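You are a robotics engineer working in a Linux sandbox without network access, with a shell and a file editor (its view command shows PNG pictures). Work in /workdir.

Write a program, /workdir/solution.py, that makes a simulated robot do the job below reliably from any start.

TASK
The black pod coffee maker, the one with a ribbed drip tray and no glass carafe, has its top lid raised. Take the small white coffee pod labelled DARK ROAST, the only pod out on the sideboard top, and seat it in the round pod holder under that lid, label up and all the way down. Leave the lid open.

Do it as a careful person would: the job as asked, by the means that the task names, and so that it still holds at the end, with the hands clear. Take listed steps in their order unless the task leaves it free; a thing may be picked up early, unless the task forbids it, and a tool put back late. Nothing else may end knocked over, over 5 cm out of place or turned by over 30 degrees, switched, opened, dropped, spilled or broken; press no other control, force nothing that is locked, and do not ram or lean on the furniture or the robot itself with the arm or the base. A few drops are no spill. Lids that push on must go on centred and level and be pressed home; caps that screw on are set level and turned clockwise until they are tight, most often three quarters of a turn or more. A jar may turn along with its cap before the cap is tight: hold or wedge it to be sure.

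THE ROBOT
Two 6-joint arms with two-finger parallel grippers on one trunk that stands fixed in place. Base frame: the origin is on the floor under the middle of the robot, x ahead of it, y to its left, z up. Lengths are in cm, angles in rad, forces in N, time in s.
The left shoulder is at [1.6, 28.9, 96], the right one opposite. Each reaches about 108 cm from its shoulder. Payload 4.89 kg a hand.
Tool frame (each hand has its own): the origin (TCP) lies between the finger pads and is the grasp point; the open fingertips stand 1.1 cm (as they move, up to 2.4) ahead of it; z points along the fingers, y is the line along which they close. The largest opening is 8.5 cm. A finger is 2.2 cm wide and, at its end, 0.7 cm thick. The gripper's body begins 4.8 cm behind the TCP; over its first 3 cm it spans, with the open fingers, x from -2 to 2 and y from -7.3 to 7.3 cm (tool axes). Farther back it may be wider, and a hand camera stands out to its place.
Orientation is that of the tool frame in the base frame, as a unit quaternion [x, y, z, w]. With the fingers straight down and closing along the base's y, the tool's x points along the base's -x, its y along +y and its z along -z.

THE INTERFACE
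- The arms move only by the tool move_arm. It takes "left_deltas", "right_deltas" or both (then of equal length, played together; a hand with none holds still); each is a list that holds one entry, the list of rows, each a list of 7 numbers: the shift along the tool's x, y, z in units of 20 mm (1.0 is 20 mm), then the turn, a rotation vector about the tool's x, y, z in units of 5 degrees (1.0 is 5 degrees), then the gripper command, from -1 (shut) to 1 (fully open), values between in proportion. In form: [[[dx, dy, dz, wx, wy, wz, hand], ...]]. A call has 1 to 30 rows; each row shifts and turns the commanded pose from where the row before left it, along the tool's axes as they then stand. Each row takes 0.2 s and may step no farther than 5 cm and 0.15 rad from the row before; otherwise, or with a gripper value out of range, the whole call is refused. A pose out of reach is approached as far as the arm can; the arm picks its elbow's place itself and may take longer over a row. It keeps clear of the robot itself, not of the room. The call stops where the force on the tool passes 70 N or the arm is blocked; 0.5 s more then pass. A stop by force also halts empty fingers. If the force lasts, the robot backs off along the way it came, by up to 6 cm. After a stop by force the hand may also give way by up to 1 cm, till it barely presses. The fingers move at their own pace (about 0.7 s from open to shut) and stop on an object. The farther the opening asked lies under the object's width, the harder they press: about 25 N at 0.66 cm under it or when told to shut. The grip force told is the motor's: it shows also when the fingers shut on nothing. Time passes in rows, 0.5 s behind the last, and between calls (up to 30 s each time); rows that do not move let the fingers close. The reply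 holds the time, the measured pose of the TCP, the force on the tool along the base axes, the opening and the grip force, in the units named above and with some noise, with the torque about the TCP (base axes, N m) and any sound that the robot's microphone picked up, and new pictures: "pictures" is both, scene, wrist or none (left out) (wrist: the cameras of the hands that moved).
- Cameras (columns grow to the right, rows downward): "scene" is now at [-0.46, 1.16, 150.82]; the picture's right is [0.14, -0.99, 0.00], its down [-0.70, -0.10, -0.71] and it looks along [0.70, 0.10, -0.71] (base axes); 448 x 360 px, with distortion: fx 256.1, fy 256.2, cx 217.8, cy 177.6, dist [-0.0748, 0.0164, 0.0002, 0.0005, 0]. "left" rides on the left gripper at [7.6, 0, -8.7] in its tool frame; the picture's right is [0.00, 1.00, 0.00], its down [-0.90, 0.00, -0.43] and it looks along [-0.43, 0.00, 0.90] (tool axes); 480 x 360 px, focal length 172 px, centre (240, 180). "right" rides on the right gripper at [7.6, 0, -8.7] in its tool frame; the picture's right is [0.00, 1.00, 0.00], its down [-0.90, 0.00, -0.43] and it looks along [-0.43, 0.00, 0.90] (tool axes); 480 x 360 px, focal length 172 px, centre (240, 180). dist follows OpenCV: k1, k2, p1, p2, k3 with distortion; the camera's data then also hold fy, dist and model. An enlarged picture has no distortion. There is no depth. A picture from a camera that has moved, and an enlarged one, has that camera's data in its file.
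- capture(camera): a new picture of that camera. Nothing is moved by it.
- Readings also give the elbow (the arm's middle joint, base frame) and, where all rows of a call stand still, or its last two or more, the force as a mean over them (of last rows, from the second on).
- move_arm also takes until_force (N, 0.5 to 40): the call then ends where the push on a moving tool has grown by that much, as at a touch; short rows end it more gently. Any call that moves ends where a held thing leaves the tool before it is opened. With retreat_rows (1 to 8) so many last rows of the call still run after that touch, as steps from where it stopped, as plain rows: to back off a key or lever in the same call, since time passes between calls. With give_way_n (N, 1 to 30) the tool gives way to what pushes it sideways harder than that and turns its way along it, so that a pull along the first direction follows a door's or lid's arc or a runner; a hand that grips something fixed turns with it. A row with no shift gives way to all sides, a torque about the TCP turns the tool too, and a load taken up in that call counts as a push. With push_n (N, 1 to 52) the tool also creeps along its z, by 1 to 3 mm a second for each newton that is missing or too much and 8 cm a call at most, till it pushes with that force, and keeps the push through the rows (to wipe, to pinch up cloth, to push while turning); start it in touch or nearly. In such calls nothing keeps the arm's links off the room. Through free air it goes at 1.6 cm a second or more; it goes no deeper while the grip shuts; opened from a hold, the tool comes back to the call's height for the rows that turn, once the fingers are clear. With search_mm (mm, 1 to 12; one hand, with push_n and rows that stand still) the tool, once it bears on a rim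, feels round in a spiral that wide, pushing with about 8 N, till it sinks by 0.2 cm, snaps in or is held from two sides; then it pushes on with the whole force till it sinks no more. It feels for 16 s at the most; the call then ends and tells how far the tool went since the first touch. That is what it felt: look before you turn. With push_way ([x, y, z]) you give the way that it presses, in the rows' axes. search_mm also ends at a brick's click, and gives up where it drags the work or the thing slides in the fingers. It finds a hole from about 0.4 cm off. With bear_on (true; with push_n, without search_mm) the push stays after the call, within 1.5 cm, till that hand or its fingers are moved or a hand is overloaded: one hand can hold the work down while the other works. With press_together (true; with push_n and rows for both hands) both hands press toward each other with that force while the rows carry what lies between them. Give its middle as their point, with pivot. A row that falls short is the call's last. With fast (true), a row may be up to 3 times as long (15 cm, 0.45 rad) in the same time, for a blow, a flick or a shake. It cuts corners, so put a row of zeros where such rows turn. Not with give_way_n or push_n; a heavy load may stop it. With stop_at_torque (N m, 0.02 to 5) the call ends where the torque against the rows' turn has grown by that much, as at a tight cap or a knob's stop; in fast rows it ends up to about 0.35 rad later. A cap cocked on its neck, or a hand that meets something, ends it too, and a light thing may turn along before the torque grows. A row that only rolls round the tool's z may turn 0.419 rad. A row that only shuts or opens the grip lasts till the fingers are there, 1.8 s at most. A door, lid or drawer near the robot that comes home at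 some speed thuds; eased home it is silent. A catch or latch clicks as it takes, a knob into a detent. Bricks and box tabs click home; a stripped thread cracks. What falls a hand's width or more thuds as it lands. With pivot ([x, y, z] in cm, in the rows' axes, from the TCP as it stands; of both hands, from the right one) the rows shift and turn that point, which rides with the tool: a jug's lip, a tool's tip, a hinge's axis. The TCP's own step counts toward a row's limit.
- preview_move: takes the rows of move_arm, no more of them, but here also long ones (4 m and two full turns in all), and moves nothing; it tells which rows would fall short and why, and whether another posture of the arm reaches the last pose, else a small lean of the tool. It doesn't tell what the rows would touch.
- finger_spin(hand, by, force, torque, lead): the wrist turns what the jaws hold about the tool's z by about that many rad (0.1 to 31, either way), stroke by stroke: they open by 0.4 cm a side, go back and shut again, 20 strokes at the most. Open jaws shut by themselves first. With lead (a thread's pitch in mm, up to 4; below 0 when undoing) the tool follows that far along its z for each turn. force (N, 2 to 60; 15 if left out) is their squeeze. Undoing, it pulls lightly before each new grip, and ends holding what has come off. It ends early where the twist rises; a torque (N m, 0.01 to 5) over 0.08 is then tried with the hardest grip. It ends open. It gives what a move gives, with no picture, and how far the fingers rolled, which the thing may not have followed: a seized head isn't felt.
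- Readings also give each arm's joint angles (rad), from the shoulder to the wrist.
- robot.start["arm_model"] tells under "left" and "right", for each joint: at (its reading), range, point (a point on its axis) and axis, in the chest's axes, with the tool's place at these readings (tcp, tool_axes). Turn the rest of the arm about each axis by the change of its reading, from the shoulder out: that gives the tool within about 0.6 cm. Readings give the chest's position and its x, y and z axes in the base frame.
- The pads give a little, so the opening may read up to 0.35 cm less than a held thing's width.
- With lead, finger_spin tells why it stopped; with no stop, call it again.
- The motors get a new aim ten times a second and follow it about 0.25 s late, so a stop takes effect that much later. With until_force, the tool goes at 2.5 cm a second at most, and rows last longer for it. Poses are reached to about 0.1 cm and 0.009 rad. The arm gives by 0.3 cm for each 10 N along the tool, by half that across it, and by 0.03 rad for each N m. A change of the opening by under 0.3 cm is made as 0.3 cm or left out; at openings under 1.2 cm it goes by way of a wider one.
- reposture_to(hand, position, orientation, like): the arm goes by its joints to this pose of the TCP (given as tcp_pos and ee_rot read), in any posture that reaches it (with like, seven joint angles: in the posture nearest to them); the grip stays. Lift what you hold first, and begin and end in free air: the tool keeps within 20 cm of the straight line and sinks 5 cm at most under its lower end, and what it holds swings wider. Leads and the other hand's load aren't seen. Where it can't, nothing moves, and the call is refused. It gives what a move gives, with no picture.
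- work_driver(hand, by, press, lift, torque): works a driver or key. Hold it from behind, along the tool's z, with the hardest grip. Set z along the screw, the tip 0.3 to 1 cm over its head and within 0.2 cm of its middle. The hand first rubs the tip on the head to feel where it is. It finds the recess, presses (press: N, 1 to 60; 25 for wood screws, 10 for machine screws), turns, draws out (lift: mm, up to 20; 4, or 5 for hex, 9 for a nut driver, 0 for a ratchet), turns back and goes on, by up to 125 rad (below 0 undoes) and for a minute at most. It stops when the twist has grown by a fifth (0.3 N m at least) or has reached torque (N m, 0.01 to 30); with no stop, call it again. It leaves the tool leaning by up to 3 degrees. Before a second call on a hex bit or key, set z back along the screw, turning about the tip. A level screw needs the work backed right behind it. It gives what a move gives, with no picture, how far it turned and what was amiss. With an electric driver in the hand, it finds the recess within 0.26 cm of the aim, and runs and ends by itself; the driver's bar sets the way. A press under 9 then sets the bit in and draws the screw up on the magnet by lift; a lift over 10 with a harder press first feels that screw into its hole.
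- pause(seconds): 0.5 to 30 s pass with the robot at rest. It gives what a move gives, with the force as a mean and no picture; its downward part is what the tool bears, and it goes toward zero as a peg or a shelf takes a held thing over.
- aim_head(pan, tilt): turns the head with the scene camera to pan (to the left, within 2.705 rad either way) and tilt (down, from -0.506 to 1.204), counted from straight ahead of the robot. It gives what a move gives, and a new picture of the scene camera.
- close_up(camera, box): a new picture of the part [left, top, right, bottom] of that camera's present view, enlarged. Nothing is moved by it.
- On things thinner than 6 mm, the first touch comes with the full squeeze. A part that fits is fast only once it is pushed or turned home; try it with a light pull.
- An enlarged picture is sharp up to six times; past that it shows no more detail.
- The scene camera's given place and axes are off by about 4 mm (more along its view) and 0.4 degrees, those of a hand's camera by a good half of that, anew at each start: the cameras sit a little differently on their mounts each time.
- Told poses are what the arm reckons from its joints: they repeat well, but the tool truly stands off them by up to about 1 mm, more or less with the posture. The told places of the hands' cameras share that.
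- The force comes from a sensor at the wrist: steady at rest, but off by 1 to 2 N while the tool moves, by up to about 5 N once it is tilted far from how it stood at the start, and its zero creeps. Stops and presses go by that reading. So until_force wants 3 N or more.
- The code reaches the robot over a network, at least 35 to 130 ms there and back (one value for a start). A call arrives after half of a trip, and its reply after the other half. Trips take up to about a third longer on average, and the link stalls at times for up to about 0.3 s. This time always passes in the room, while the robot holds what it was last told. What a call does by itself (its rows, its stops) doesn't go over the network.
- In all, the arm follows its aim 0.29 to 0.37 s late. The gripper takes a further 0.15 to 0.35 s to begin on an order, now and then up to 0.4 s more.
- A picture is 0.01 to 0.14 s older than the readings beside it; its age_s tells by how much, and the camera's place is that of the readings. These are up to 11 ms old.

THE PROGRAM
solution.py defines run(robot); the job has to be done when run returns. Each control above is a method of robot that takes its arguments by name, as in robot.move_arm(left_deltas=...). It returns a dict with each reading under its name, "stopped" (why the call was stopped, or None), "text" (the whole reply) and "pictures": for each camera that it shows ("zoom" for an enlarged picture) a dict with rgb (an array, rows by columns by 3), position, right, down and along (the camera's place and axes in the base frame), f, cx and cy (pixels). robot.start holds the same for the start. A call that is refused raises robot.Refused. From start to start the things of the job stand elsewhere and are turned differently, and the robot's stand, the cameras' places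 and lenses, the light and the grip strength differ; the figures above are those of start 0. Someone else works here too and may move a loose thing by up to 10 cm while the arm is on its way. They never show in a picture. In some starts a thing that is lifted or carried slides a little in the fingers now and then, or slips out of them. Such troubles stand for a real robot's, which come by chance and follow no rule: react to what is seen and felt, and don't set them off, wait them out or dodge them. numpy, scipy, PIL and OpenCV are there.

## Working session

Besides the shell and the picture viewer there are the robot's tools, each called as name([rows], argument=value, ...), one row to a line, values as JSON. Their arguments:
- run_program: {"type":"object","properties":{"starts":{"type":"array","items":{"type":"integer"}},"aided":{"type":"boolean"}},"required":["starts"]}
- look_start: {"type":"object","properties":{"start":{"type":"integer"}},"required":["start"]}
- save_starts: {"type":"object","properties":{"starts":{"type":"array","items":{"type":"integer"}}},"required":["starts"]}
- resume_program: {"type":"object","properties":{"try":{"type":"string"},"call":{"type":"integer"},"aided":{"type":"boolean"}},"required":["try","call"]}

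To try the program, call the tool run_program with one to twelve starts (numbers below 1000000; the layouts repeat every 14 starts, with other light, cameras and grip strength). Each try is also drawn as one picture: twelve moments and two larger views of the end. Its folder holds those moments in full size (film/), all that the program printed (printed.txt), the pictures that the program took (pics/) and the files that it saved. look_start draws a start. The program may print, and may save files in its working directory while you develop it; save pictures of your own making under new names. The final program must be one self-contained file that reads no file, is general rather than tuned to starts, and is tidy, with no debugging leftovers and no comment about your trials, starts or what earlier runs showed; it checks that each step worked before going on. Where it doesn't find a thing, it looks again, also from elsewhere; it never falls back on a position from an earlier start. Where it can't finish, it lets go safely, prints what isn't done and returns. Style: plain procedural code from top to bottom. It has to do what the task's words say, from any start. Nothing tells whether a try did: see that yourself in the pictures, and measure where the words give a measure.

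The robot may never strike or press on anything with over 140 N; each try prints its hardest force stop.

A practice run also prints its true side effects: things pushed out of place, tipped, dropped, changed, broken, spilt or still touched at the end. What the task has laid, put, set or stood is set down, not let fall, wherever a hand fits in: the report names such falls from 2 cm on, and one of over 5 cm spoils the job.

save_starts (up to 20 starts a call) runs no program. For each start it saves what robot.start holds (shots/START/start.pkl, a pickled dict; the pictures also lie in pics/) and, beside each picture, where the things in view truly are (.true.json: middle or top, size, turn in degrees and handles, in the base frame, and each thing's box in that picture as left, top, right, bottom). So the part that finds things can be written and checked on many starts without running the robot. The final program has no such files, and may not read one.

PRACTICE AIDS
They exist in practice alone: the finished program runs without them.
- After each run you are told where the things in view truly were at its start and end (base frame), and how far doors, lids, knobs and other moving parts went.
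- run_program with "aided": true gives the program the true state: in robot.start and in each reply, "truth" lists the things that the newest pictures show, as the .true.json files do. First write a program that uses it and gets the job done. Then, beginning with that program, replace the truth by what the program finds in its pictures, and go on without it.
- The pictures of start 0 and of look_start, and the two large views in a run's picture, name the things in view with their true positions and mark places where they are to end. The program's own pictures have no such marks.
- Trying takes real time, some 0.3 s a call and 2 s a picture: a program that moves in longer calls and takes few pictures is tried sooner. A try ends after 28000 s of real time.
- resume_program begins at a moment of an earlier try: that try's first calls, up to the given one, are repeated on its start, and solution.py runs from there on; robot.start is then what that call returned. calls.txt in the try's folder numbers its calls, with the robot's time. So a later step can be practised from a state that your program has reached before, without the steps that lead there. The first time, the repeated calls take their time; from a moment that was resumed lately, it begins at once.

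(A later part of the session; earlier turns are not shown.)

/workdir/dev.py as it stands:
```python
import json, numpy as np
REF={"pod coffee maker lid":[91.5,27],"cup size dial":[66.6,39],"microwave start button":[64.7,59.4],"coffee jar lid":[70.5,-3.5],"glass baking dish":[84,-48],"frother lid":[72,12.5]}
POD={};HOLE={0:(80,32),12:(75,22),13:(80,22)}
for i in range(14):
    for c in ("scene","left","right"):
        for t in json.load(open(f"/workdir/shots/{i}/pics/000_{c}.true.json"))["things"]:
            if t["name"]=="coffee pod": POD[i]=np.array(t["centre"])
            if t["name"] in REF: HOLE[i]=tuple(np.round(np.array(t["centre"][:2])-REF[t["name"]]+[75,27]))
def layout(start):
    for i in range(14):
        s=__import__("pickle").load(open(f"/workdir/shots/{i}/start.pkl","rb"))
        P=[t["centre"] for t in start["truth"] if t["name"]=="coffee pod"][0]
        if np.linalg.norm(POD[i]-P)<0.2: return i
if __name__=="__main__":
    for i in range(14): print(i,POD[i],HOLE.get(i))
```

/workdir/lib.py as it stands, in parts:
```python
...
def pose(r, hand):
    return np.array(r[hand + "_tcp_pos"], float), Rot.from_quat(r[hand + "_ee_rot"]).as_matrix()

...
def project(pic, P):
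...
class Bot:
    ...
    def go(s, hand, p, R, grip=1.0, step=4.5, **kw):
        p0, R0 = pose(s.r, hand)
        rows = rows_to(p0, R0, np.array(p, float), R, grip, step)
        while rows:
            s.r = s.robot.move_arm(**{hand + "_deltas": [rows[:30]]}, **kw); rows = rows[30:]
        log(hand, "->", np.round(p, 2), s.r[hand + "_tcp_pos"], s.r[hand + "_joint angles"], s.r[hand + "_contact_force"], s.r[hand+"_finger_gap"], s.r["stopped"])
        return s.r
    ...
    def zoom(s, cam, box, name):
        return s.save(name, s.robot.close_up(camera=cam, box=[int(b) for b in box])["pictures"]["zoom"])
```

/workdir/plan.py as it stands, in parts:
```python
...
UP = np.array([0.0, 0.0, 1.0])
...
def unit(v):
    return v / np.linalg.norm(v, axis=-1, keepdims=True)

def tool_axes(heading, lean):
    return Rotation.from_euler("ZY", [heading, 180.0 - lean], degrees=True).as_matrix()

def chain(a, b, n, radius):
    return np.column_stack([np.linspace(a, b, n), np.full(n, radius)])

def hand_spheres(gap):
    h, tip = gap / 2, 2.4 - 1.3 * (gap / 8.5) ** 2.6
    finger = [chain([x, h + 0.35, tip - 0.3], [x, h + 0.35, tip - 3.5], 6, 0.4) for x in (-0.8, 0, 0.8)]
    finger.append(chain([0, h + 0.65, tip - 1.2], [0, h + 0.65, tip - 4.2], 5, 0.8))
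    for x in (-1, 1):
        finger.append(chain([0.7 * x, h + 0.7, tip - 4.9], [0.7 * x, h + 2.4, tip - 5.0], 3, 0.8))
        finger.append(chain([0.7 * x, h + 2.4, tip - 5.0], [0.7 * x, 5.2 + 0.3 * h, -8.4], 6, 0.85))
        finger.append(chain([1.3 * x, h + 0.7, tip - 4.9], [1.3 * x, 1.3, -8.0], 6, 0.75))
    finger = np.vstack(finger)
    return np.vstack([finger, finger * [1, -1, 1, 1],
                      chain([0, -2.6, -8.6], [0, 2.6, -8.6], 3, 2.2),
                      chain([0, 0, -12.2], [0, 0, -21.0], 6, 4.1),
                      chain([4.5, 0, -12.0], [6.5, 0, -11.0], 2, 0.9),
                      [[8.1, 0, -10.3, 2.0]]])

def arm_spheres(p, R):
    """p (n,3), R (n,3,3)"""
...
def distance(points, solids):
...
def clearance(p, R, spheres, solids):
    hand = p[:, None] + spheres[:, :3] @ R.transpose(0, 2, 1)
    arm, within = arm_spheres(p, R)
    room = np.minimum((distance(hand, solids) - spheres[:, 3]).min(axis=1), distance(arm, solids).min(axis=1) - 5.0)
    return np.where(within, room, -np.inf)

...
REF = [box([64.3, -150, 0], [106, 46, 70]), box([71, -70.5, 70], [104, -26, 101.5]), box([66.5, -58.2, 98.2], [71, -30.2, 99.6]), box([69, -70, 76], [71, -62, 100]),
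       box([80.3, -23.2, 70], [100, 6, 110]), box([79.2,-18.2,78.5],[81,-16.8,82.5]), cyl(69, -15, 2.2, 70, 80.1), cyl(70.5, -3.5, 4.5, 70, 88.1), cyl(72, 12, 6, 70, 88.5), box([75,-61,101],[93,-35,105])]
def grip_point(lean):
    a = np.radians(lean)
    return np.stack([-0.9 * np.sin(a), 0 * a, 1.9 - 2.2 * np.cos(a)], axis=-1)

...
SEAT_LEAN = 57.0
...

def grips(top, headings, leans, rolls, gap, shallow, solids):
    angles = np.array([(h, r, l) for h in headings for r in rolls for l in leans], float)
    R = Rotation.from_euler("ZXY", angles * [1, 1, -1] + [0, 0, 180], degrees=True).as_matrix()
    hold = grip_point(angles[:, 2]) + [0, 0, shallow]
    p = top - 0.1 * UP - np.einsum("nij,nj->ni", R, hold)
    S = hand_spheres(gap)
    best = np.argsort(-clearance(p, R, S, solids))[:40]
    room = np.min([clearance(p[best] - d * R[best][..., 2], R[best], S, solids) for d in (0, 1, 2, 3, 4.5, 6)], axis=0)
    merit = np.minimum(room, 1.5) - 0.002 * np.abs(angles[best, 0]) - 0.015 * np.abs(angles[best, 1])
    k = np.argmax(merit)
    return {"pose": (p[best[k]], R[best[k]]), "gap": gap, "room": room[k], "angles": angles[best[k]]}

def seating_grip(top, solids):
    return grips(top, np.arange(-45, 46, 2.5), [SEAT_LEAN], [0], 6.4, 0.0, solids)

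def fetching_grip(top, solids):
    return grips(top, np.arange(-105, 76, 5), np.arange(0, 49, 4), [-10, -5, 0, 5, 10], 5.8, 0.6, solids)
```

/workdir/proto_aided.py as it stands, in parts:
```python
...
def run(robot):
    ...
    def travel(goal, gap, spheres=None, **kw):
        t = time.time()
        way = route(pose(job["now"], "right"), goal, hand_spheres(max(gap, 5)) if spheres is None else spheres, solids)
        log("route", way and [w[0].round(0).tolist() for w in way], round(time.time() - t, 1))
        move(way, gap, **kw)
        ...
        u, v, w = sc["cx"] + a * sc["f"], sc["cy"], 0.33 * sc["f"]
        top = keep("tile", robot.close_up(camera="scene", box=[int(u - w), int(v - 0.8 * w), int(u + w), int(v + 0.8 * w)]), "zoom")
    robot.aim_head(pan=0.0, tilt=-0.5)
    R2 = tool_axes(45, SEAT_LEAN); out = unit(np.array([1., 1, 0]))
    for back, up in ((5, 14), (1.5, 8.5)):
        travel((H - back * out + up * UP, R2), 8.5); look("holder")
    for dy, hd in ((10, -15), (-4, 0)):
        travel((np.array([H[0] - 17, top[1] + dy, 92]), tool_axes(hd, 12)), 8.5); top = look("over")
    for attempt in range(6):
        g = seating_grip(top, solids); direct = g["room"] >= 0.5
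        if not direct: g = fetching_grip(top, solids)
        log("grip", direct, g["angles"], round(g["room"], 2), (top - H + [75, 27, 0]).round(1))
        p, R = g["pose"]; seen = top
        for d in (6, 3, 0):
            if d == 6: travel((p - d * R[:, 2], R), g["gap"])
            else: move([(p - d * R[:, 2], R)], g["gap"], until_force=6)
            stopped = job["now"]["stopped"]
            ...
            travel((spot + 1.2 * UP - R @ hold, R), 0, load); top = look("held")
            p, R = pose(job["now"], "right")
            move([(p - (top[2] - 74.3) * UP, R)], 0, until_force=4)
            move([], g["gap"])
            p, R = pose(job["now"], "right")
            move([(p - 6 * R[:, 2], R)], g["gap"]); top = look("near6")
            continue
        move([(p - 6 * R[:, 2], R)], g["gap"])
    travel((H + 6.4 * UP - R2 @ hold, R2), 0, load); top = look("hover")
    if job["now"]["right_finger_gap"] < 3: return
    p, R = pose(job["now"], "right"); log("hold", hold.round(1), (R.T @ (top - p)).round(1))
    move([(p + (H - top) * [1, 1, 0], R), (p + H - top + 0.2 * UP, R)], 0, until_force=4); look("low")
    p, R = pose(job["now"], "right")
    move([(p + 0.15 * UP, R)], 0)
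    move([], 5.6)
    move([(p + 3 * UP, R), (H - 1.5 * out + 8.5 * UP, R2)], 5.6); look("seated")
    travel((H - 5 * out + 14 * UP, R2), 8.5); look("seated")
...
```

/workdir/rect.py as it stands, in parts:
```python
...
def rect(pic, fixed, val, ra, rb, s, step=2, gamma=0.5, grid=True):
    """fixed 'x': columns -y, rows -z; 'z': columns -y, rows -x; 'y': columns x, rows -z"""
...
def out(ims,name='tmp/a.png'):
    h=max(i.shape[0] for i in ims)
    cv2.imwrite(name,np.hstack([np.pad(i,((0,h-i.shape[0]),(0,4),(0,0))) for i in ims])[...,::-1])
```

```bash
cd /workdir && python3 -c "
from plan import *
R=Rotation.from_euler('ZXY',[-75,10,172],degrees=True).as_matrix(); print(R.round(2))
p=np.array([72.5,-21.73,75.75])
F=np.array([4.7,-.3,-4.2]); print(R@F)
for z in (-4,-6,-8.7,-11,-13,-17,-20,-25):
    x=(-60-4.7*z)/4.2; print(z,round(x,1),(p+R@[x,0,z]).round(1))
a,w=arm_spheres(p[None],R[None]); print(a[0].round(1)); print(distance(a,REF).round(1))
S=hand_spheres(5.8); h=p+S[:,:3]@R.T; d=distance(h,REF)-S[:,3]; k=np.argsort(d)[:6]; print(S[k].round(1),h[k].round(1),d[k].round(1))
"; ls runs/015_start11 runs/015_start11/film; grep -l "toaster oven" shots/*/pics/*.true.json | head -3; python3 -c "
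import json
for t in json.load(open('/workdir/shots/11/pics/000_scene.true.json'))['things']: print(t)
"
```

```text
[[-0.23  0.95  0.2 ]
 [ 0.96  0.25 -0.09]
 [-0.14  0.17 -0.98]]
[-2.22917334  4.82628614  3.39966885]
-4 -9.8 [ 74.  -30.8  81. ]
-6 -7.6 [ 73.1 -28.5  82.6]
-8.7 -4.5 [ 71.8 -25.3  84.9]
-11 -2.0 [ 70.7 -22.6  86.7]
-13 0.3 [ 69.8 -20.3  88.4]
-17 4.7 [ 68.  -15.6  91.7]
-20 8.1 [ 66.6 -12.1  94.1]
-25 13.7 [64.3 -6.3 98.3]
[[ 68.2 -19.8  96.4]
 [ 67.6 -19.6  99.4]
 [ 67.  -19.3 102.3]
 [ 67.6 -19.6  99.4]
 [ 64.5 -20.   98.7]
 [ 61.3 -20.5  98.1]
 [ 58.1 -21.   97.5]
 [ 55.  -21.5  96.9]
 [ 57.9 -21.1  97.5]
 [ 58.4 -24.2  97.5]
 [ 58.9 -27.3  97.5]
 [ 59.4 -30.4  97.5]
 [ 59.8 -33.5  97.5]
 [ 60.3 -36.6  97.5]
 [ 59.9 -33.6  97.5]
 [ 57.  -34.1 100.8]
 [ 54.2 -34.5 104.1]
 [ 51.4 -34.9 107.4]
 [ 48.6 -35.4 110.7]
 [ 45.8 -35.8 114. ]
 [ 43.  -36.2 117.3]
 [ 40.2 -36.7 120.6]
 [ 37.4 -37.1 123.9]
 [ 34.6 -37.6 127.2]]
[[ 6.8  7.3  7.9  7.3  8.8 11.  12.4 14.5 12.6 10.1  8.2  7.2  6.7  6.2
   6.7  9.5 13.1 17.  21.  25.2 29.4 33.6 37.9 42.2]]
[[  0.    0.  -12.2   4.1]
 [  0.    0.  -14.    4.1]
 [  0.    0.  -15.7   4.1]
 [  0.7   5.3  -3.1   0.8]
 [  0.7   5.5  -4.1   0.8]
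 [  0.7   5.6  -5.2   0.8]] [[ 70.  -20.6  87.6]
 [ 69.7 -20.5  89.4]
 [ 69.3 -20.3  91.1]
 [ 76.8 -19.4  79.6]
 [ 76.7 -19.3  80.6]
 [ 76.6 -19.2  81.7]] [1.4 1.6 1.8 1.9 1.9 1.9]
runs/015_start11:
calls.txt
film
film.png
pics
printed.txt
solution.py

runs/015_start11/film:
00_0s.png
01_6s.png
02_6s.png
03_13s.png
04_20s.png
05_26s.png
06_26s.png
07_31s.png
08_37s.png
09_42s.png
10_42s.png
11_42s.png
shots/3/pics/000_left.true.json
shots/3/pics/000_right.true.json
shots/3/pics/000_scene.true.json
{'name': 'coffee pod', 'centre': [72.9, -22.0, 72.2], 'size': [5.0, 5.0, 4.4], 'yaw': -171.0, 'tilt': 0, 'foot_top_z': [70.0, 74.4], 'box': [249, 161, 259, 173]}
{'name': 'microwave start button', 'centre': [64.7, 59.5, 120.8], 'handles': [[64.5, 59.5, 120.8]], 'moves': 'slides', 'axis': [1.0, 0.0, 0.0], 'now': -0.0, 'shut_open': [0.0, 0.2], 'box': [19, 89, 31, 94]}
{'name': 'microwave time dial', 'centre': [63.8, 61.7, 131.4], 'handles': [[63.5, 61.7, 131.4]], 'moves': 'turns', 'axis': [1.0, 0.0, 0.0], 'pivot': [64.9, 61.7, 131.4], 'now': 0.0, 'shut_open': [0.0, 330.0], 'box': [-14, 48, 2, 67]}
{'name': 'cup size dial', 'centre': [66.6, 39.0, 91.0], 'handles': [[65.9, 39.0, 91.0]], 'moves': 'turns', 'axis': [1.0, 0.0, 0.0], 'pivot': [67.7, 39.0, 91.0], 'now': 0.0, 'shut_open': [0.0, 100.0], 'box': [115, 149, 123, 157]}
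{'name': 'microwave stop button', 'centre': [64.7, 63.9, 120.8], 'handles': [[64.5, 63.9, 120.8]], 'moves': 'slides', 'axis': [1.0, 0.0, 0.0], 'now': -0.0, 'shut_open': [0.0, 0.2], 'box': [6, 89, 18, 96]}
{'name': 'coffee jar lid', 'centre': [70.5, -3.5, 86.6], 'size': [7.7, 7.6, 3.0], 'yaw': -90.0, 'tilt': 0, 'foot_top_z': [85.1, 88.1], 'box': [210, 143, 227, 160]}
{'name': 'pod coffee maker lid', 'centre': [91.5, 27.0, 112.9], 'handles': [[93.7, 27.0, 124.0]], 'moves': 'turns', 'axis': [0.0, 1.0, 0.0], 'pivot': [89.0, 27.0, 102.5], 'now': 100.0, 'shut_open': [0.0, 100.0], 'box': [123, 43, 166, 101]}
```

View /workdir/runs/015_start11/film.png

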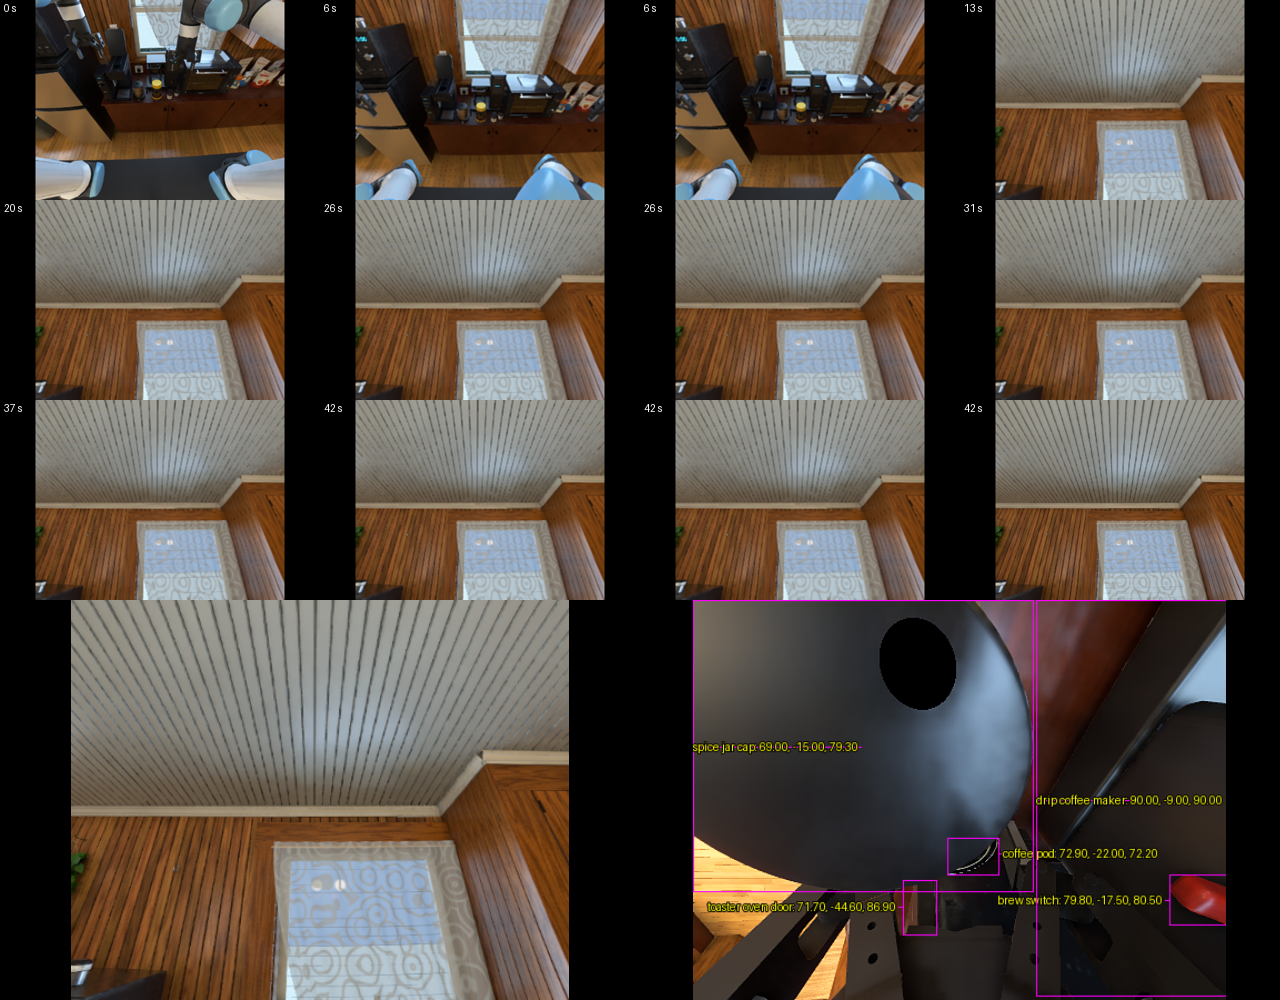

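```bash
cd /workdir && python3 - <<'E'
import json,glob,pickle
seen={}
import dev, numpy as np
for f in glob.glob('shots/*/pics/*.true.json'):
    i=int(f.split('/')[1])
    for t in json.load(open(f))['things']:
        if t['name'] not in seen:
            seen[t['name']]=1; print(t['name'],(np.array(t['centre'])-[*dev.HOLE[i],0]+[75,27,0]).round(1),t.get('size'),t.get('pivot'))
E
ls runs; ls runs/00[1-5]*/*.pkl 2>/dev/null | head -80
```

```text
coffee pod [ 66.8 -25.3  72.2] [5.0, 5.0, 4.4] None
microwave start button [ 64.7  59.4 120.8] None None
cup size dial [66.6 39.  91. ] None [67.7, 39.0, 91.0]
microwave time dial [ 63.8  61.6 131.4] None [64.9, 61.6, 131.4]
microwave stop button [ 64.7  63.8 120.8] None None
pod coffee maker lid [ 91.5  27.  112.9] None [89.0, 27.0, 102.5]
toaster oven door [ 71.7 -44.6  86.9] None [71.7, -48.5, 72.2]
coffee jar lid [70.5 -3.5 86.6] [7.7, 7.6, 3.0] None
glass baking dish [ 84. -48. 103.] [26.0, 18.0, 4.0] None
frother lid [72.  12.5 86.6] [9.0, 9.0, 3.7] None
brew button [67.6 39.  83. ] None None
spice jar cap [ 69.  -15.   79.3] [4.0, 4.0, 1.7] None
pod coffee maker [81.5 31.5 85.7] [23.5, 29.0, 31.4] None
002_start1
003_start3
004_start3
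005_start3
006_start0
007_start11
008_start3
009_start3
010_start3
011_start0
011_start1
011_start11
011_start12
011_start13
011_start2
011_start4
011_start5
011_start6
011_start7
011_start8
011_start9
012_start3
013_start14
013_start15
013_start17
013_start18
013_start19
013_start22
013_start24
013_start26
013_start27
013_start28
013_start31
013_start33
014_start0
014_start11
014_start2
014_start9
015_start11
runs/003_start3/hold.pkl
runs/003_start3/mach.pkl
runs/003_start3/pod.pkl
runs/003_start3/scene.pkl
runs/003_start3/strip.pkl
runs/004_start3/v0.pkl
runs/004_start3/v1.pkl
runs/004_start3/v2.pkl
runs/004_start3/v3.pkl
runs/004_start3/v4.pkl
runs/004_start3/v5.pkl
runs/004_start3/z0.pkl
runs/004_start3/z1.pkl
runs/004_start3/z2.pkl
runs/004_start3/z3.pkl
runs/004_start3/z4.pkl
runs/004_start3/z5.pkl
runs/005_start3/v0.pkl
runs/005_start3/z0.pkl
runs/005_start3/z1.pkl
```

```bash
cd /workdir && cat > solution.py <<'E'
import sys; sys.path.insert(0, "/workdir")
from lib import *
from plan import tool_axes
def run(robot):
    b = Bot(robot)
    b.go("left", [30,45,120], tool_axes(0,0))
    b.go("right", [45,-15,112], tool_axes(-90,0), 5.8/4.25-1)
    r = robot.aim_head(pan=-0.32, tilt=0.55); sc = r["pictures"]["scene"]
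    p,R = pose(b.r,"right")
    u,v = project(sc, p-12*R[:,2])[0]
    z = b.zoom("scene",[u-80,v-70,u+80,v+70],"hand"); pickle.dump((p,R),open("handpose.pkl","wb"))
    # left camera looks at the right hand from the side
    # probe the oven's side with a shut fingertip
    R = tool_axes(0,60)
    b.go("right", [55,-21,92], R, -1)
    for x,zz in ((72,92),(72,84)):
        b.go("right", [x,-21.5,zz], R, -1)
        b.go("right", [x,-26.5,zz], R, -1, until_force=4)
        b.go("right", [x,-21.5,zz], R, -1)
    b.go("right", [55,-21,92], R, -1)
E
```

```text
(no output)
```

run_program(starts=[3])

```text
start 3: the program ran to its end; ended at 21 s after 12 calls; force stops 0; side effects: none; picture: runs/016_start3/film.png
truly, at the start (base frame, cm): coffee pod middle [66.8, -25.3, 72.2], turned 101.0 degrees; microwave start button middle [64.7, 59.4, 120.8], slid to -0.0 (shut 0.0, open 0.2); cup size dial middle [66.6, 39.0, 91.0], turned to 0.0 degrees (shut 0.0, open 100.0); microwave time dial middle [63.8, 61.6, 131.4], turned to 0.0 degrees (shut 0.0, open 330.0); microwave stop button middle [64.7, 63.8, 120.8], slid to -0.0 (shut 0.0, open 0.2); pod coffee maker lid middle [91.5, 27.0, 112.9], turned to 100.0 degrees (shut 0.0, open 100.0); toaster oven door middle [71.7, -44.6, 86.9], turned to -0.0 degrees (shut 0.0, open 88.0); coffee jar lid middle [70.5, -3.5, 86.6], turned -90.0 degrees; glass baking dish middle [84.0, -48.0, 103.0], turned -90.0 degrees; frother lid middle [72.0, 12.5, 86.6], turned -90.0 degrees; brew button middle [67.6, 39.0, 83.0], slid to -0.0 (shut 0.0, open 0.2)
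truly, at the end (base frame, cm): coffee pod middle [66.8, -25.3, 72.2], turned 101.0 degrees; spice jar cap middle [69.0, -15.0, 79.3], turned -90.0 degrees; spice jar middle [69.0, -15.0, 74.9], turned -90.0 degrees; coffee jar lid middle [70.5, -3.5, 86.6], turned -90.0 degrees; instant coffee jar middle [70.5, -3.5, 78.9], turned -90.0 degrees; brew switch middle [79.8, -17.5, 80.5], turned to -0.0 degrees (shut 0.0, open 50.0); toaster oven door middle [71.7, -44.6, 86.9], turned to -0.0 degrees (shut 0.0, open 88.0); drip coffee maker middle [90.0, -9.0, 90.0], turned -90.0 degrees; filter basket middle [88.2, -2.8, 94.6], slid to 0.0 (shut 0.0, open 11.5); frother lid middle [72.0, 12.5, 86.6], turned -90.0 degrees; frother jug middle [71.2, 10.3, 79.5], turned -110.0 degrees; drip coffee maker water tank middle [94.5, -17.5, 91.0], turned -90.0 degrees; coffee carafe middle [87.4, -1.8, 81.7], turned -115.0 degrees; froth button middle [66.4, 12.5, 72.0], slid to -0.0 (shut 0.0, open 0.2); glass baking dish middle [84.0, -48.0, 103.0], turned -90.0 degrees; milk frother base middle [72.0, 12.5, 72.1], turned -90.0 degrees
truly, parts that move: microwave start button slides from 0 (shut) to 2 (open) mm: -0 at the start, -0 to -0 on the way, -0 at the end; cup size dial turns from 0 (shut) to 100 (open) degrees: 0 at the start, 0 to 0 on the way, 0 at the end; microwave time dial turns from 0 (shut) to 330 (open) degrees: 0 at the start, 0 to 0 on the way, 0 at the end; microwave stop button slides from 0 (shut) to 2 (open) mm: -0 at the start, -0 to -0 on the way, -0 at the end; pod coffee maker lid turns from 0 (shut) to 100 (open) degrees: 100 at the start, 100 to 100 on the way, 100 at the end; toaster oven door turns from 0 (shut) to 88 (open) degrees: -0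 at the start, -0 to -0 on the way, -0 at the end; brew button slides from 0 (shut) to 2 (open) mm: -0 at the start, -0 to -0 on the way, -0 at the end; brew switch turns from 0 (shut) to 50 (open) degrees: -0 at the start, -0 to -0 on the way, -0 at the end
```

```bash
cd /workdir && cat runs/016_start3/log.txt && python3 - <<'E'
from rect import *
from plan import *
z=pickle.load(open('runs/016_start3/hand.pkl','rb')); p,R=pickle.load(open('runs/016_start3/handpose.pkl','rb'))
t=dict(z); t['position']=R.T@(z['position']-p)
for k in('right','down','along'): t[k]=R.T@np.array(z[k])
print(t['position'])
out([rect(t,'y',0,(-12,14),(4,-26),28,2)])
E
```

```text
left -> [ 30  45 120] [30.0, 44.92, 119.98] [-0.712, -0.665, 0.0, 1.85, 1.185, 1.566, -0.714] [0.4, -0.2, 0.0] 8.53 None
right -> [ 45 -15 112] [45.04, -14.98, 112.03] [0.321, -0.082, 0.0, 1.707, 1.621, 1.574, 1.892] [0.0, 0.2, 1.5] 5.83 None
right -> [ 55 -21  92] [54.93, -20.96, 92.0] [0.251, 0.471, 0.0, 2.468, 3.972, 1.785, 0.131] [0.4, -0.4, -2.5] 0.0 None
right -> [ 72.  -21.5  92. ] [72.03, -21.48, 91.96] [0.154, 0.627, 0.0, 2.046, 3.712, 1.703, 0.082] [-0.3, 0.5, -1.8] 0.0 None
right -> [ 72.  -26.5  92. ] [72.02, -24.85, 92.02] [0.084, 0.609, 0.0, 2.084, 3.735, 1.644, 0.04] [0.4, 1.5, -1.8] 0.0 stopped in row 2 (right hand): the force on the tool changed by as much as was asked; the commanded pose now lies on the row's line, as far along as the tool got
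right -> [ 72.  -21.5  92. ] [71.97, -21.54, 91.99] [0.15, 0.63, 0.0, 2.051, 3.73, 1.695, 0.073] [-0.6, 0.1, -2.5] 0.0 None
right -> [ 72.  -21.5  84. ] [71.96, -21.52, 84.0] [0.155, 0.82, 0.0, 2.023, 3.882, 1.709, 0.077] [-0.1, 0.3, -2.2] 0.0 None
right -> [ 72.  -26.5  84. ] [72.02, -24.86, 83.99] [0.082, 0.812, 0.0, 2.059, 3.915, 1.642, 0.045] [0.6, 1.5, -1.6] 0.0 stopped in row 2 (right hand): the force on the tool changed by as much as was asked; the commanded pose now lies on the row's line, as far along as the tool got
right -> [ 72.  -21.5  84. ] [72.03, -21.49, 83.97] [0.157, 0.826, 0.0, 2.019, 3.89, 1.714, 0.073] [0.1, -0.4, -2.3] 0.0 None
right -> [ 55 -21  92] [55.02, -21.19, 92.01] [0.243, 0.468, 0.0, 2.47, 3.971, 1.777, 0.122] [0.1, -0.7, -1.9] 0.0 None
[ 11.94677367 -45.07774211 -40.8173427 ]
```

View /workdir/tmp/a.png

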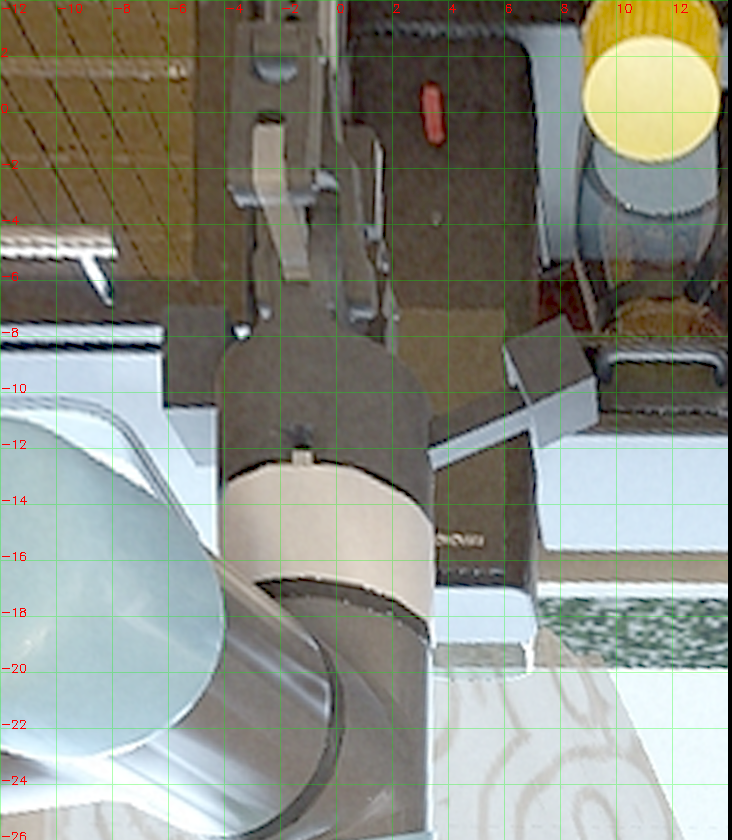

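```bash
cd /workdir && cat > solution.py <<'E'
import sys; sys.path.insert(0, "/workdir")
from lib import *
from plan import tool_axes
def run(robot):
    b = Bot(robot)
    b.go("left", [30,45,120], tool_axes(0,0))
    g=3/4.25-1
    for hd in (-90,-55):
        R = tool_axes(hd,0)
        b.go("right", [60,-19,108], R, g)
        b.go("right", [73,-19,108], R, g)
        for d in (6.5,7.5,8.5,9.5,11.5):
            b.go("right", [73,-20,101.4-d], R, g)
            b.go("right", [73,-25,101.4-d], R, g, until_force=4)
            p,_=pose(b.r,"right")
            r=robot.move_arm(right_deltas=[[list(R.T@[0,-0.1,0])+[0,0,0,g],[0]*6+[g],[0]*6+[g]]]); b.r=r
            print(hd,d,p[1].round(2),(R.T@r["right_contact_force"]).round(1),(100*R.T@r["right_moment"]).round(0))
            b.go("right", [73,-20,101.4-d], R, g)
        b.go("right", [73,-19,108], R, g)
E
```

```text
(no output)
```

run_program(starts=[3])

```text
start 3: the program ran to its end; ended at 67 s after 47 calls; force stops 0; side effects: none; picture: runs/017_start3/film.png
truly, at the start (base frame, cm): coffee pod middle [66.8, -25.3, 72.2], turned 101.0 degrees; microwave start button middle [64.7, 59.4, 120.8], slid to -0.0 (shut 0.0, open 0.2); cup size dial middle [66.6, 39.0, 91.0], turned to 0.0 degrees (shut 0.0, open 100.0); microwave time dial middle [63.8, 61.6, 131.4], turned to 0.0 degrees (shut 0.0, open 330.0); microwave stop button middle [64.7, 63.8, 120.8], slid to -0.0 (shut 0.0, open 0.2); pod coffee maker lid middle [91.5, 27.0, 112.9], turned to 100.0 degrees (shut 0.0, open 100.0); toaster oven door middle [71.7, -44.6, 86.9], turned to -0.0 degrees (shut 0.0, open 88.0); coffee jar lid middle [70.5, -3.5, 86.6], turned -90.0 degrees; glass baking dish middle [84.0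, -48.0, 103.0], turned -90.0 degrees; frother lid middle [72.0, 12.5, 86.6], turned -90.0 degrees; brew button middle [67.6, 39.0, 83.0], slid to -0.0 (shut 0.0, open 0.2)
truly, at the end (base frame, cm): coffee pod middle [66.8, -25.3, 72.2], turned 101.0 degrees; coffee jar lid middle [70.5, -3.5, 86.6], turned -90.0 degrees; filter basket middle [88.2, -2.8, 94.6], slid to 0.0 (shut 0.0, open 11.5); drip coffee maker middle [90.0, -9.0, 90.0], turned -90.0 degrees; drip coffee maker water tank middle [94.5, -17.5, 91.0], turned -90.0 degrees; brew switch middle [79.8, -17.5, 80.5], turned to -0.0 degrees (shut 0.0, open 50.0); spice jar cap middle [69.0, -15.0, 79.3], turned -90.0 degrees; glass baking dish middle [84.0, -48.0, 103.0], turned -90.0 degrees; toaster oven door middle [71.7, -44.6, 86.9], turned to -0.0 degrees (shut 0.0, open 88.0); instant coffee jar middle [70.5, -3.5, 78.9], turned -90.0 degrees; spice jar middle [69.0, -15.0, 74.9], turned -90.0 degrees; coffee carafe middle [87.4, -1.8, 81.7], turned -115.0 degrees; microwave start button middle [64.7, 59.4, 120.8], slid to -0.0 (shut 0.0, open 0.2); frother lid middle [72.0, 12.5, 86.6], turned -90.0 degrees; microwave time dial middle [63.8, 61.6, 131.4], turned to 0.0 degrees (shut 0.0, open 330.0); microwave stop button middle [64.7, 63.8, 120.8], slid to -0.0 (shut 0.0, open 0.2)
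truly, parts that move: microwave start button slides from 0 (shut) to 2 (open) mm: -0 at the start, -0 to -0 on the way, -0 at the end; cup size dial turns from 0 (shut) to 100 (open) degrees: 0 at the start, 0 to 0 on the way, 0 at the end; microwave time dial turns from 0 (shut) to 330 (open) degrees: 0 at the start, 0 to 0 on the way, 0 at the end; microwave stop button slides from 0 (shut) to 2 (open) mm: -0 at the start, -0 to -0 on the way, -0 at the end; pod coffee maker lid turns from 0 (shut) to 100 (open) degrees: 100 at the start, 100 to 100 on the way, 100 at the end; toaster oven door turns from 0 (shut) to 88 (open) degrees: -0 at the start, -0 to -0 on the way, -0 at the end; brew button slides from 0 (shut) to 2 (open) mm: -0 at the start, -0 to -0 on the way, -0 at the end; brew switch turns from 0 (shut) to 50 (open) degrees: -0 at the start, -0 to -0 on the way, -0 at the end
-90 6.5 -24.24 [ 4.5  0.2 -0.6] [  8. -24.  -2.]
-90 7.5 -24.22 [7.4 0.1 1.9] [  4. -51.  -3.]
-90 8.5 -24.08 [ 4.2 -0.2 -0. ] [ -4. -31.  -3.]
-90 9.5 -20.84 [ 4.8 -0.7 -1.1] [ -3. -35.  -4.]
-90 11.5 -20.75 [ 3.6 -0.2  0.5] [ -3. -31.   1.]
-55 6.5 -23.53 [ 4.4  2.8 -1.2] [ 21. -30.   2.]
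-55 7.5 -23.48 [ 4.7  2.5 -0.6] [ 18. -30.   6.]
-55 8.5 -23.46 [6.  1.2 0.2] [  9. -44.   8.]
-55 9.5 -20.89 [ 4.6  1.8 -0.4] [ 12. -36.  -5.]
-55 11.5 -20.92 [ 3.2  2.5 -0. ] [ 27. -26.  -5.]
```

```bash
cd /workdir && python3 - <<'E'
s=open('plan.py').read()
s=s.replace("""                      chain([0, 0, -12.2], [0, 0, -21.0], 6, 4.1),
""","""                      hoop(4.5, -8.4, 20, 0.7), hoop(3.5, -9.9, 12, 1.7), chain([0, 0, -12.2], [0, 0, -21.0], 4, 5.2),
""")
s=s.replace("""def hand_spheres(gap):""","""def hoop(reach, z, n, radius):
    a = np.linspace(0, 2 * np.pi, n, endpoint=False)
    return np.column_stack([reach * np.cos(a), reach * np.sin(a), np.full(n, z), np.full(n, radius)])

def hand_spheres(gap):""")
open('plan.py','w').write(s)
E
cat > tmp/map.py <<'E'
import sys; sys.path.insert(0,'/workdir')
from plan import *
import time
ys=np.arange(-8,-34,-1.5)
print('    ',' '.join(f'{y:9.1f}' for y in ys))
for x in (78,76.5,75,73.5,72,70.5,69,67.5,66):
    row=[]
    for y in ys:
        top=np.array([x,y,74.4])
        if distance(top-[0,0,.1],REF[1:])<2.5: row.append(' '*9); continue
        g=seating_grip(top,REF)
        if g['room']>=0.5: row.append(f"S{g['room']:4.1f}{g['angles'][0]:4.0f}")
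        else:
            g=fetching_grip(top,REF); row.append(f"f{g['room']:4.1f}{g['angles'][0]:4.0f}")
    print(x,' '.join(row),flush=True)
import dev
for i in range(14):
    top=dev.POD[i]-[*dev.HOLE[i],0]+[75,27,2.2]; sh=np.array([*dev.HOLE[i],0])-[75,27,0]; S=[(c+sh,a,h) for c,a,h in REF]
    g=seating_grip(top+sh,S); f=fetching_grip(top+sh,S); print(i,top,round(g['room'],2),g['angles'],round(f['room'],2),f['angles'])
E
time python3 tmp/map.py
```

```text
          -8.0      -9.5     -11.0     -12.5     -14.0     -15.5     -17.0     -18.5     -20.0     -21.5     -23.0     -24.5     -26.0     -27.5     -29.0     -30.5     -32.0     -33.5
78                                                                                                                                                                                    
76.5 f-1.2  75 f-0.8  65 f-0.5  50 f 0.0  20 f 0.2  30 f 0.3  15 f 0.4 -10 f 0.2   0 f 0.1  -5 f-0.5 -30 f-0.7 -55                                                                      
75           f-0.4  70 f-0.4  50 f-0.0  25 f 0.3  10 f 0.3 -10 f 0.5 -20 f 0.9 -30 f 0.6 -40 f 0.1 -45 f-0.1 -70                                                                      
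73.5                     f-0.4  50 f-0.3  45                     f 0.5 -35 f 0.9 -45 f 1.0 -55 f 0.6 -45 f 0.1 -80                                                                      
72                     f-0.2  55                                                   f 1.2 -75 f 0.8 -60 f 0.3 -55                                                                      
70.5                                                                                 f 1.1 -90 f 1.0 -70 f 0.7 -60                                                                      
69                                                                                 f 1.6  75 f 1.4 -90 S 0.9   0 S 1.3  -8                                                            
67.5                                                                                 S 1.3  42 S 1.4  30 S 1.6   0 S 2.2   0 S 2.2   0 S 2.2   0 S 2.2   0 S 2.2   0 S 2.2   0 S 2.2   0
66           f 0.4  10 f 0.5 -10                                                   S 1.6  25 S 1.5  10 S 2.2   0 S 2.2   0 S 2.2   0 S 2.2   0 S 2.2   0 S 2.2   0 S 2.2   0 S 2.2   0
0 [ 68.5 -35.1  74.4] 1.42 [ 0.  0. 57.] 1.57 [ 0.  0. 48.]
1 [ 66.7 -39.8  74.4] 2.17 [ 0.  0. 57.] 2.41 [ 0.  0. 48.]
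2 [ 69.9 -22.7  74.4] 0.02 [ 0.  0. 57.] 1.01 [-60.  10.  16.]
3 [ 66.8 -25.3  74.4] 2.17 [ 0.  0. 57.] 2.41 [ 0.  0. 48.]
4 [ 67.3 -41.3  74.4] 2.17 [ 0.  0. 57.] 2.41 [ 0.  0. 48.]
5 [ 67.9 -29.9  74.4] 2.02 [ 0.  0. 57.] 2.17 [ 0.  0. 48.]
6 [ 70.9 -21.6  74.4] -0.27 [12.5  0.  57. ] 1.05 [-65.   5.  12.]
7 [ 70.5 -23.4  74.4] -0.26 [-5.  0. 57.] 0.72 [-45.   5.  20.]
8 [ 67.1 -27.4  74.4] 2.17 [ 0.  0. 57.] 2.41 [ 0.  0. 48.]
9 [ 71.7 -23.4  74.4] -1.15 [-10.   0.  57.] 0.35 [-45.   0.  20.]
10 [ 67.  -29.5  74.4] 2.17 [ 0.  0. 57.] 2.41 [ 0.  0. 48.]
11 [ 72.9 -22.   74.4] -1.0 [10.  0. 57.] 0.49 [-40.   0.  16.]
12 [ 68.1 -30.   74.4] 1.82 [ 0.  0. 57.] 1.97 [ 0.  0. 48.]
13 [ 68.  -38.1  74.4] 1.92 [ 0.  0. 57.] 2.07 [ 0.  0. 48.]
real	0m21.072s
user	0m19.631s
sys	0m1.599s
```

```bash
cd /workdir && cat > solution.py <<'E'
import sys; sys.path.insert(0, "/workdir")
from lib import *
from plan import tool_axes
def run(robot):
    b = Bot(robot)
    b.go("left", [30,45,120], tool_axes(0,0))
    g=1.5/4.25-1
    def touch(tag, a, c, R):
        b.go("right", a, R, g)
        b.go("right", c, R, g, until_force=4)
        p,_=pose(b.r,"right"); s=b.r["stopped"]
        r=robot.move_arm(right_deltas=[[list(R.T@unit(np.subtract(c,a))*0.1)+[0,0,0,g],[0]*6+[g],[0]*6+[g]]]); b.r=r
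        print(tag,bool(s),p.round(2),(R.T@r["right_contact_force"]).round(1),(100*R.T@r["right_moment"]).round(0))
        b.go("right", a, R, g)
    R = tool_axes(90,0)
    b.go("right", [60,-14,108], R, g)
    touch("cam front",[74,-19,97],[74,-19,90],R)
    touch("cam front tip",[74,-17.6,97],[74,-17.6,90],R)
    b.go("right", [74,-13,100], R, g)
    touch("cam out",[74,-13,89],[74,-19,89],R)
    b.go("right", [66,-16,92], R, g); b.go("right", [64,-19,88], R, g)
    touch("cam side",[64,-20.3,88],[72,-20.3,88],R)
    b.go("right", [55,-19,100], R, g)
E
```

```text
(no output)
```

run_program(starts=[3])

```text
start 3: the program ran to its end; ended at 36 s after 22 calls; force stops 0; side effects: none; picture: runs/018_start3/film.png
truly, at the start (base frame, cm): coffee pod middle [66.8, -25.3, 72.2], turned 101.0 degrees; microwave start button middle [64.7, 59.4, 120.8], slid to -0.0 (shut 0.0, open 0.2); cup size dial middle [66.6, 39.0, 91.0], turned to 0.0 degrees (shut 0.0, open 100.0); microwave time dial middle [63.8, 61.6, 131.4], turned to 0.0 degrees (shut 0.0, open 330.0); microwave stop button middle [64.7, 63.8, 120.8], slid to -0.0 (shut 0.0, open 0.2); pod coffee maker lid middle [91.5, 27.0, 112.9], turned to 100.0 degrees (shut 0.0, open 100.0); toaster oven door middle [71.7, -44.6, 86.9], turned to -0.0 degrees (shut 0.0, open 88.0); coffee jar lid middle [70.5, -3.5, 86.6], turned -90.0 degrees; glass baking dish middle [84.0, -48.0, 103.0], turned -90.0 degrees; frother lid middle [72.0, 12.5, 86.6], turned -90.0 degrees; brew button middle [67.6, 39.0, 83.0], slid to -0.0 (shut 0.0, open 0.2)
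truly, at the end (base frame, cm): coffee pod middle [66.8, -25.3, 72.2], turned 101.0 degrees; spice jar cap middle [69.0, -15.0, 79.3], turned -90.0 degrees; coffee jar lid middle [70.5, -3.5, 86.6], turned -90.0 degrees; spice jar middle [69.0, -15.0, 74.9], turned -90.0 degrees; instant coffee jar middle [70.5, -3.5, 78.9], turned -90.0 degrees; brew switch middle [79.8, -17.5, 80.5], turned to -0.0 degrees (shut 0.0, open 50.0); toaster oven door middle [71.7, -44.6, 86.9], turned to -0.0 degrees (shut 0.0, open 88.0); drip coffee maker middle [90.0, -9.0, 90.0], turned -90.0 degrees; filter basket middle [88.2, -2.8, 94.6], slid to 0.0 (shut 0.0, open 11.5); microwave start button middle [64.7, 59.4, 120.8], slid to -0.0 (shut 0.0, open 0.2); frother lid middle [72.0, 12.5, 86.6], turned -90.0 degrees; microwave time dial middle [63.8, 61.6, 131.4], turned to 0.0 degrees (shut 0.0, open 330.0); microwave stop button middle [64.7, 63.8, 120.8], slid to -0.0 (shut 0.0, open 0.2); drip coffee maker water tank middle [94.5, -17.5, 91.0], turned -90.0 degrees; glass baking dish middle [84.0, -48.0, 103.0], turned -90.0 degrees; frother jug middle [71.2, 10.3, 79.5], turned -110.0 degrees
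truly, parts that move: microwave start button slides from 0 (shut) to 2 (open) mm: -0 at the start, -0 to -0 on the way, -0 at the end; cup size dial turns from 0 (shut) to 100 (open) degrees: 0 at the start, 0 to 0 on the way, 0 at the end; microwave time dial turns from 0 (shut) to 330 (open) degrees: 0 at the start, 0 to 0 on the way, 0 at the end; microwave stop button slides from 0 (shut) to 2 (open) mm: -0 at the start, -0 to -0 on the way, -0 at the end; pod coffee maker lid turns from 0 (shut) to 100 (open) degrees: 100 at the start, 100 to 100 on the way, 100 at the end; toaster oven door turns from 0 (shut) to 88 (open) degrees: -0 at the start, -0 to -0 on the way, -0 at the end; brew button slides from 0 (shut) to 2 (open) mm: -0 at the start, -0 to -0 on the way, -0 at the end; filter basket slides from 0 (shut) to 115 (open) mm: 0 at the start, 0 to 0 on the way, 0 at the end
cam front True [ 73.96 -19.02  92.72] [ 0.7  0.4 -3.4] [-2. 21.  2.]
cam front tip True [ 74.03 -17.59  92.68] [-0.   0.5 -3.5] [ 3. 31. -1.]
cam out True [ 73.99 -16.53  88.99] [-4.4 -1.5  0.9] [-15.  27.  -3.]
cam side True [ 69.89 -20.34  88.05] [ 0.1  2.8 -1. ] [25.  3. 25.]
```

```bash
cd /workdir && python3 - <<'E'
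s=open('plan.py').read()
s=s.replace("""                      [[8.1, 0, -10.3, 2.0]]])""","""                      [[x, y, z, 0.8] for x, z in ((8.15, -8.45), (8.7, -9.6), (7.55, -10.15), (7.0, -9.0)) for y in (-0.6, 0.6)]])""")
i=s.index("def grips(")
s=s[:i]+'''def refine(score, start, spread, rounds=6, count=120, seed=0):
    rng = np.random.default_rng(seed)
    mean, spread = np.array(start, float), np.array(spread, float)
    best, best_score = mean, -np.inf
    for _ in range(rounds):
        trials = np.vstack([best, mean + spread * rng.standard_normal((count, len(mean)))])
        scores = score(trials)
        elite = trials[np.argsort(-scores)[:max(4, count // 10)]]
        best, best_score = elite[0], scores.max()
        mean, spread = elite.mean(axis=0), 0.3 * spread + 0.7 * elite.std(axis=0)
    return best, best_score

def grip_poses(top, grips, shallow):
    R = Rotation.from_euler("ZXY", grips[:, :3] * [1, 1, -1] + [0, 0, 180], degrees=True).as_matrix()
    hold = grip_point(grips[:, 2]) + grips[:, 3:] * [1, 0, 0] + [0, 0, shallow]
    return top - 0.1 * UP - np.einsum("nij,nj->ni", R, hold), R

def best_grip(top, low, high, gap, shallow, solids):
    S = hand_spheres(gap)
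    low, high = np.array(low, float), np.array(high, float)
    def room(grips, depths):
        p, R = grip_poses(top, grips, shallow)
        return np.min([clearance(p - d * R[..., 2], R, S, solids) for d in depths], axis=0)
    def merit(grips, depths=(0, 2, 5)):
        grips = np.clip(grips, low, high)
        return np.minimum(room(grips, depths), 1.5) - np.abs(grips) @ [0.002, 0.015, 0, 0.3]
    grips = np.random.default_rng(0).uniform(low, high, (1500 if high[1] else 100, 4))
    tried = [refine(merit, g, (high - low) / 14, 4, 40) for g in grips[np.argsort(-merit(grips, [0]))[:4]]]
    grip = np.clip(max(tried, key=lambda t: t[1])[0], low, high)[None]
    p, R = grip_poses(top, grip, shallow)
    return {"pose": (p[0], R[0]), "gap": gap, "room": room(grip, np.arange(7))[0], "angles": grip[0].round(1)}

def seating_grip(top, solids):
    return best_grip(top, [-45, 0, SEAT_LEAN, 0], [45, 0, SEAT_LEAN, 0], 6.4, 0.0, solids)

def fetching_grip(top, solids):
    return best_grip(top, [-110, -14, 0, -0.5], [80, 14, 50, 0.7], 5.8, 0.6, solids)
'''
open('plan.py','w').write(s)
E
time python3 tmp/map.py
```

```text
          -8.0      -9.5     -11.0     -12.5     -14.0     -15.5     -17.0     -18.5     -20.0     -21.5     -23.0     -24.5     -26.0     -27.5     -29.0     -30.5     -32.0     -33.5
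78                                                                                                                                                                                    
76.5 f-1.0  78 f-0.7  61 f-0.3  53 f 0.1 -18 f 0.3  26 f 0.4  15 f 0.5   7 f 0.5  -0 f 0.2  -2 f-0.4 -16 f-0.5 -54                                                                      
75           f-0.2  75 f-0.1  60 f 0.1  22 f 0.5   9 f 0.6  -7 f 0.8 -19 f 0.7 -17 f 0.4 -20 f 0.2 -81 f 0.0 -81                                                                      
73.5                     f-0.2  56 f-0.3  42                     f 1.0 -39 f 1.2 -50 f 1.2 -48 f 0.8 -38 f 0.2 -92                                                                      
72                     f-0.1  53                                                   f 1.3 -70 f 0.9 -47 f 0.5 -50                                                                      
70.5                                                                                 f 1.4 -88 f 1.2 -70 f 1.0 -49                                                                      
69                                                                                 f 1.5  76 f 1.5 -81 S 1.0  -1 S 1.4  -7                                                            
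67.5                                                                                 S 1.3  42 S 1.5  29 S 1.6   0 S 2.2   0 S 2.2   0 S 2.2   0 S 2.2   0 S 2.2   0 S 2.2   0 S 2.2   0
66           f 0.7   9 f 1.0 -12                                                   S 1.5  24 S 1.5   9 S 2.2   0 S 2.2   0 S 2.2   0 S 2.2   0 S 2.2   0 S 2.2   0 S 2.2   0 S 2.2   0
0 [ 68.5 -35.1  74.4] 1.42 [ 0.  0. 57.  0.] 1.59 [ 1.1  0.  48.4 -0.1]
1 [ 66.7 -39.8  74.4] 2.17 [ 0.  0. 57.  0.] 2.4 [ 0.5  0.  21.8  0. ]
2 [ 69.9 -22.7  74.4] 0.07 [-0.7  0.  57.   0. ] 1.13 [-59.6  14.   16.1   0. ]
3 [ 66.8 -25.3  74.4] 2.17 [ 0.  0. 57.  0.] 2.39 [ 0.2  0.1 31.4  0. ]
4 [ 67.3 -41.3  74.4] 2.17 [ 0.  0. 57.  0.] 2.39 [-0.4  0.1 23.2  0. ]
5 [ 67.9 -29.9  74.4] 2.02 [ 0.  0. 57.  0.] 1.83 [-0.3  0.  23.4  0. ]
6 [ 70.9 -21.6  74.4] -0.27 [12.8  0.  57.   0. ] 1.04 [-63.4   5.8  10.5  -0.2]
7 [ 70.5 -23.4  74.4] -0.24 [-5.4  0.  57.   0. ] 1.23 [-47.7  14.   23.6   0.4]
8 [ 67.1 -27.4  74.4] 2.17 [ 0.  0. 57.  0.] 2.4 [ 0.5  0.  21.8  0. ]
9 [ 71.7 -23.4  74.4] -1.06 [-11.4   0.   57.    0. ] 0.43 [-43.5  -0.7  19.2  -0.1]
10 [ 67.  -29.5  74.4] 2.17 [ 0.  0. 57.  0.] 2.4 [ 0.5  0.  21.8  0. ]
11 [ 72.9 -22.   74.4] -0.98 [ 9.7  0.  57.   0. ] 0.73 [-41.5   0.3  14.8  -0.3]
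12 [ 68.1 -30.   74.4] 1.82 [ 0.  0. 57.  0.] 1.99 [ 0.7 -0.  50.  -0. ]
13 [ 68.  -38.1  74.4] 1.92 [ 0.  0. 57.  0.] 1.77 [-0.2  0.  29.8  0. ]
real	0m41.711s
user	0m40.694s
sys	0m1.208s
```

```bash
cd /workdir && cp proto_aided.py solution.py && python3 - <<'E'
s=open('solution.py').read()
s=s.replace("""    for attempt in range(6):""","""    hold = None
    for attempt in range(6):""").replace("""    travel((H + 6.4 * UP - R2 @ hold""","""    if hold is None: return
    travel((H + 6.4 * UP - R2 @ hold""")
open('solution.py','w').write(s); open('proto_aided.py','w').write(s)
E
```

```text
(no output)
```

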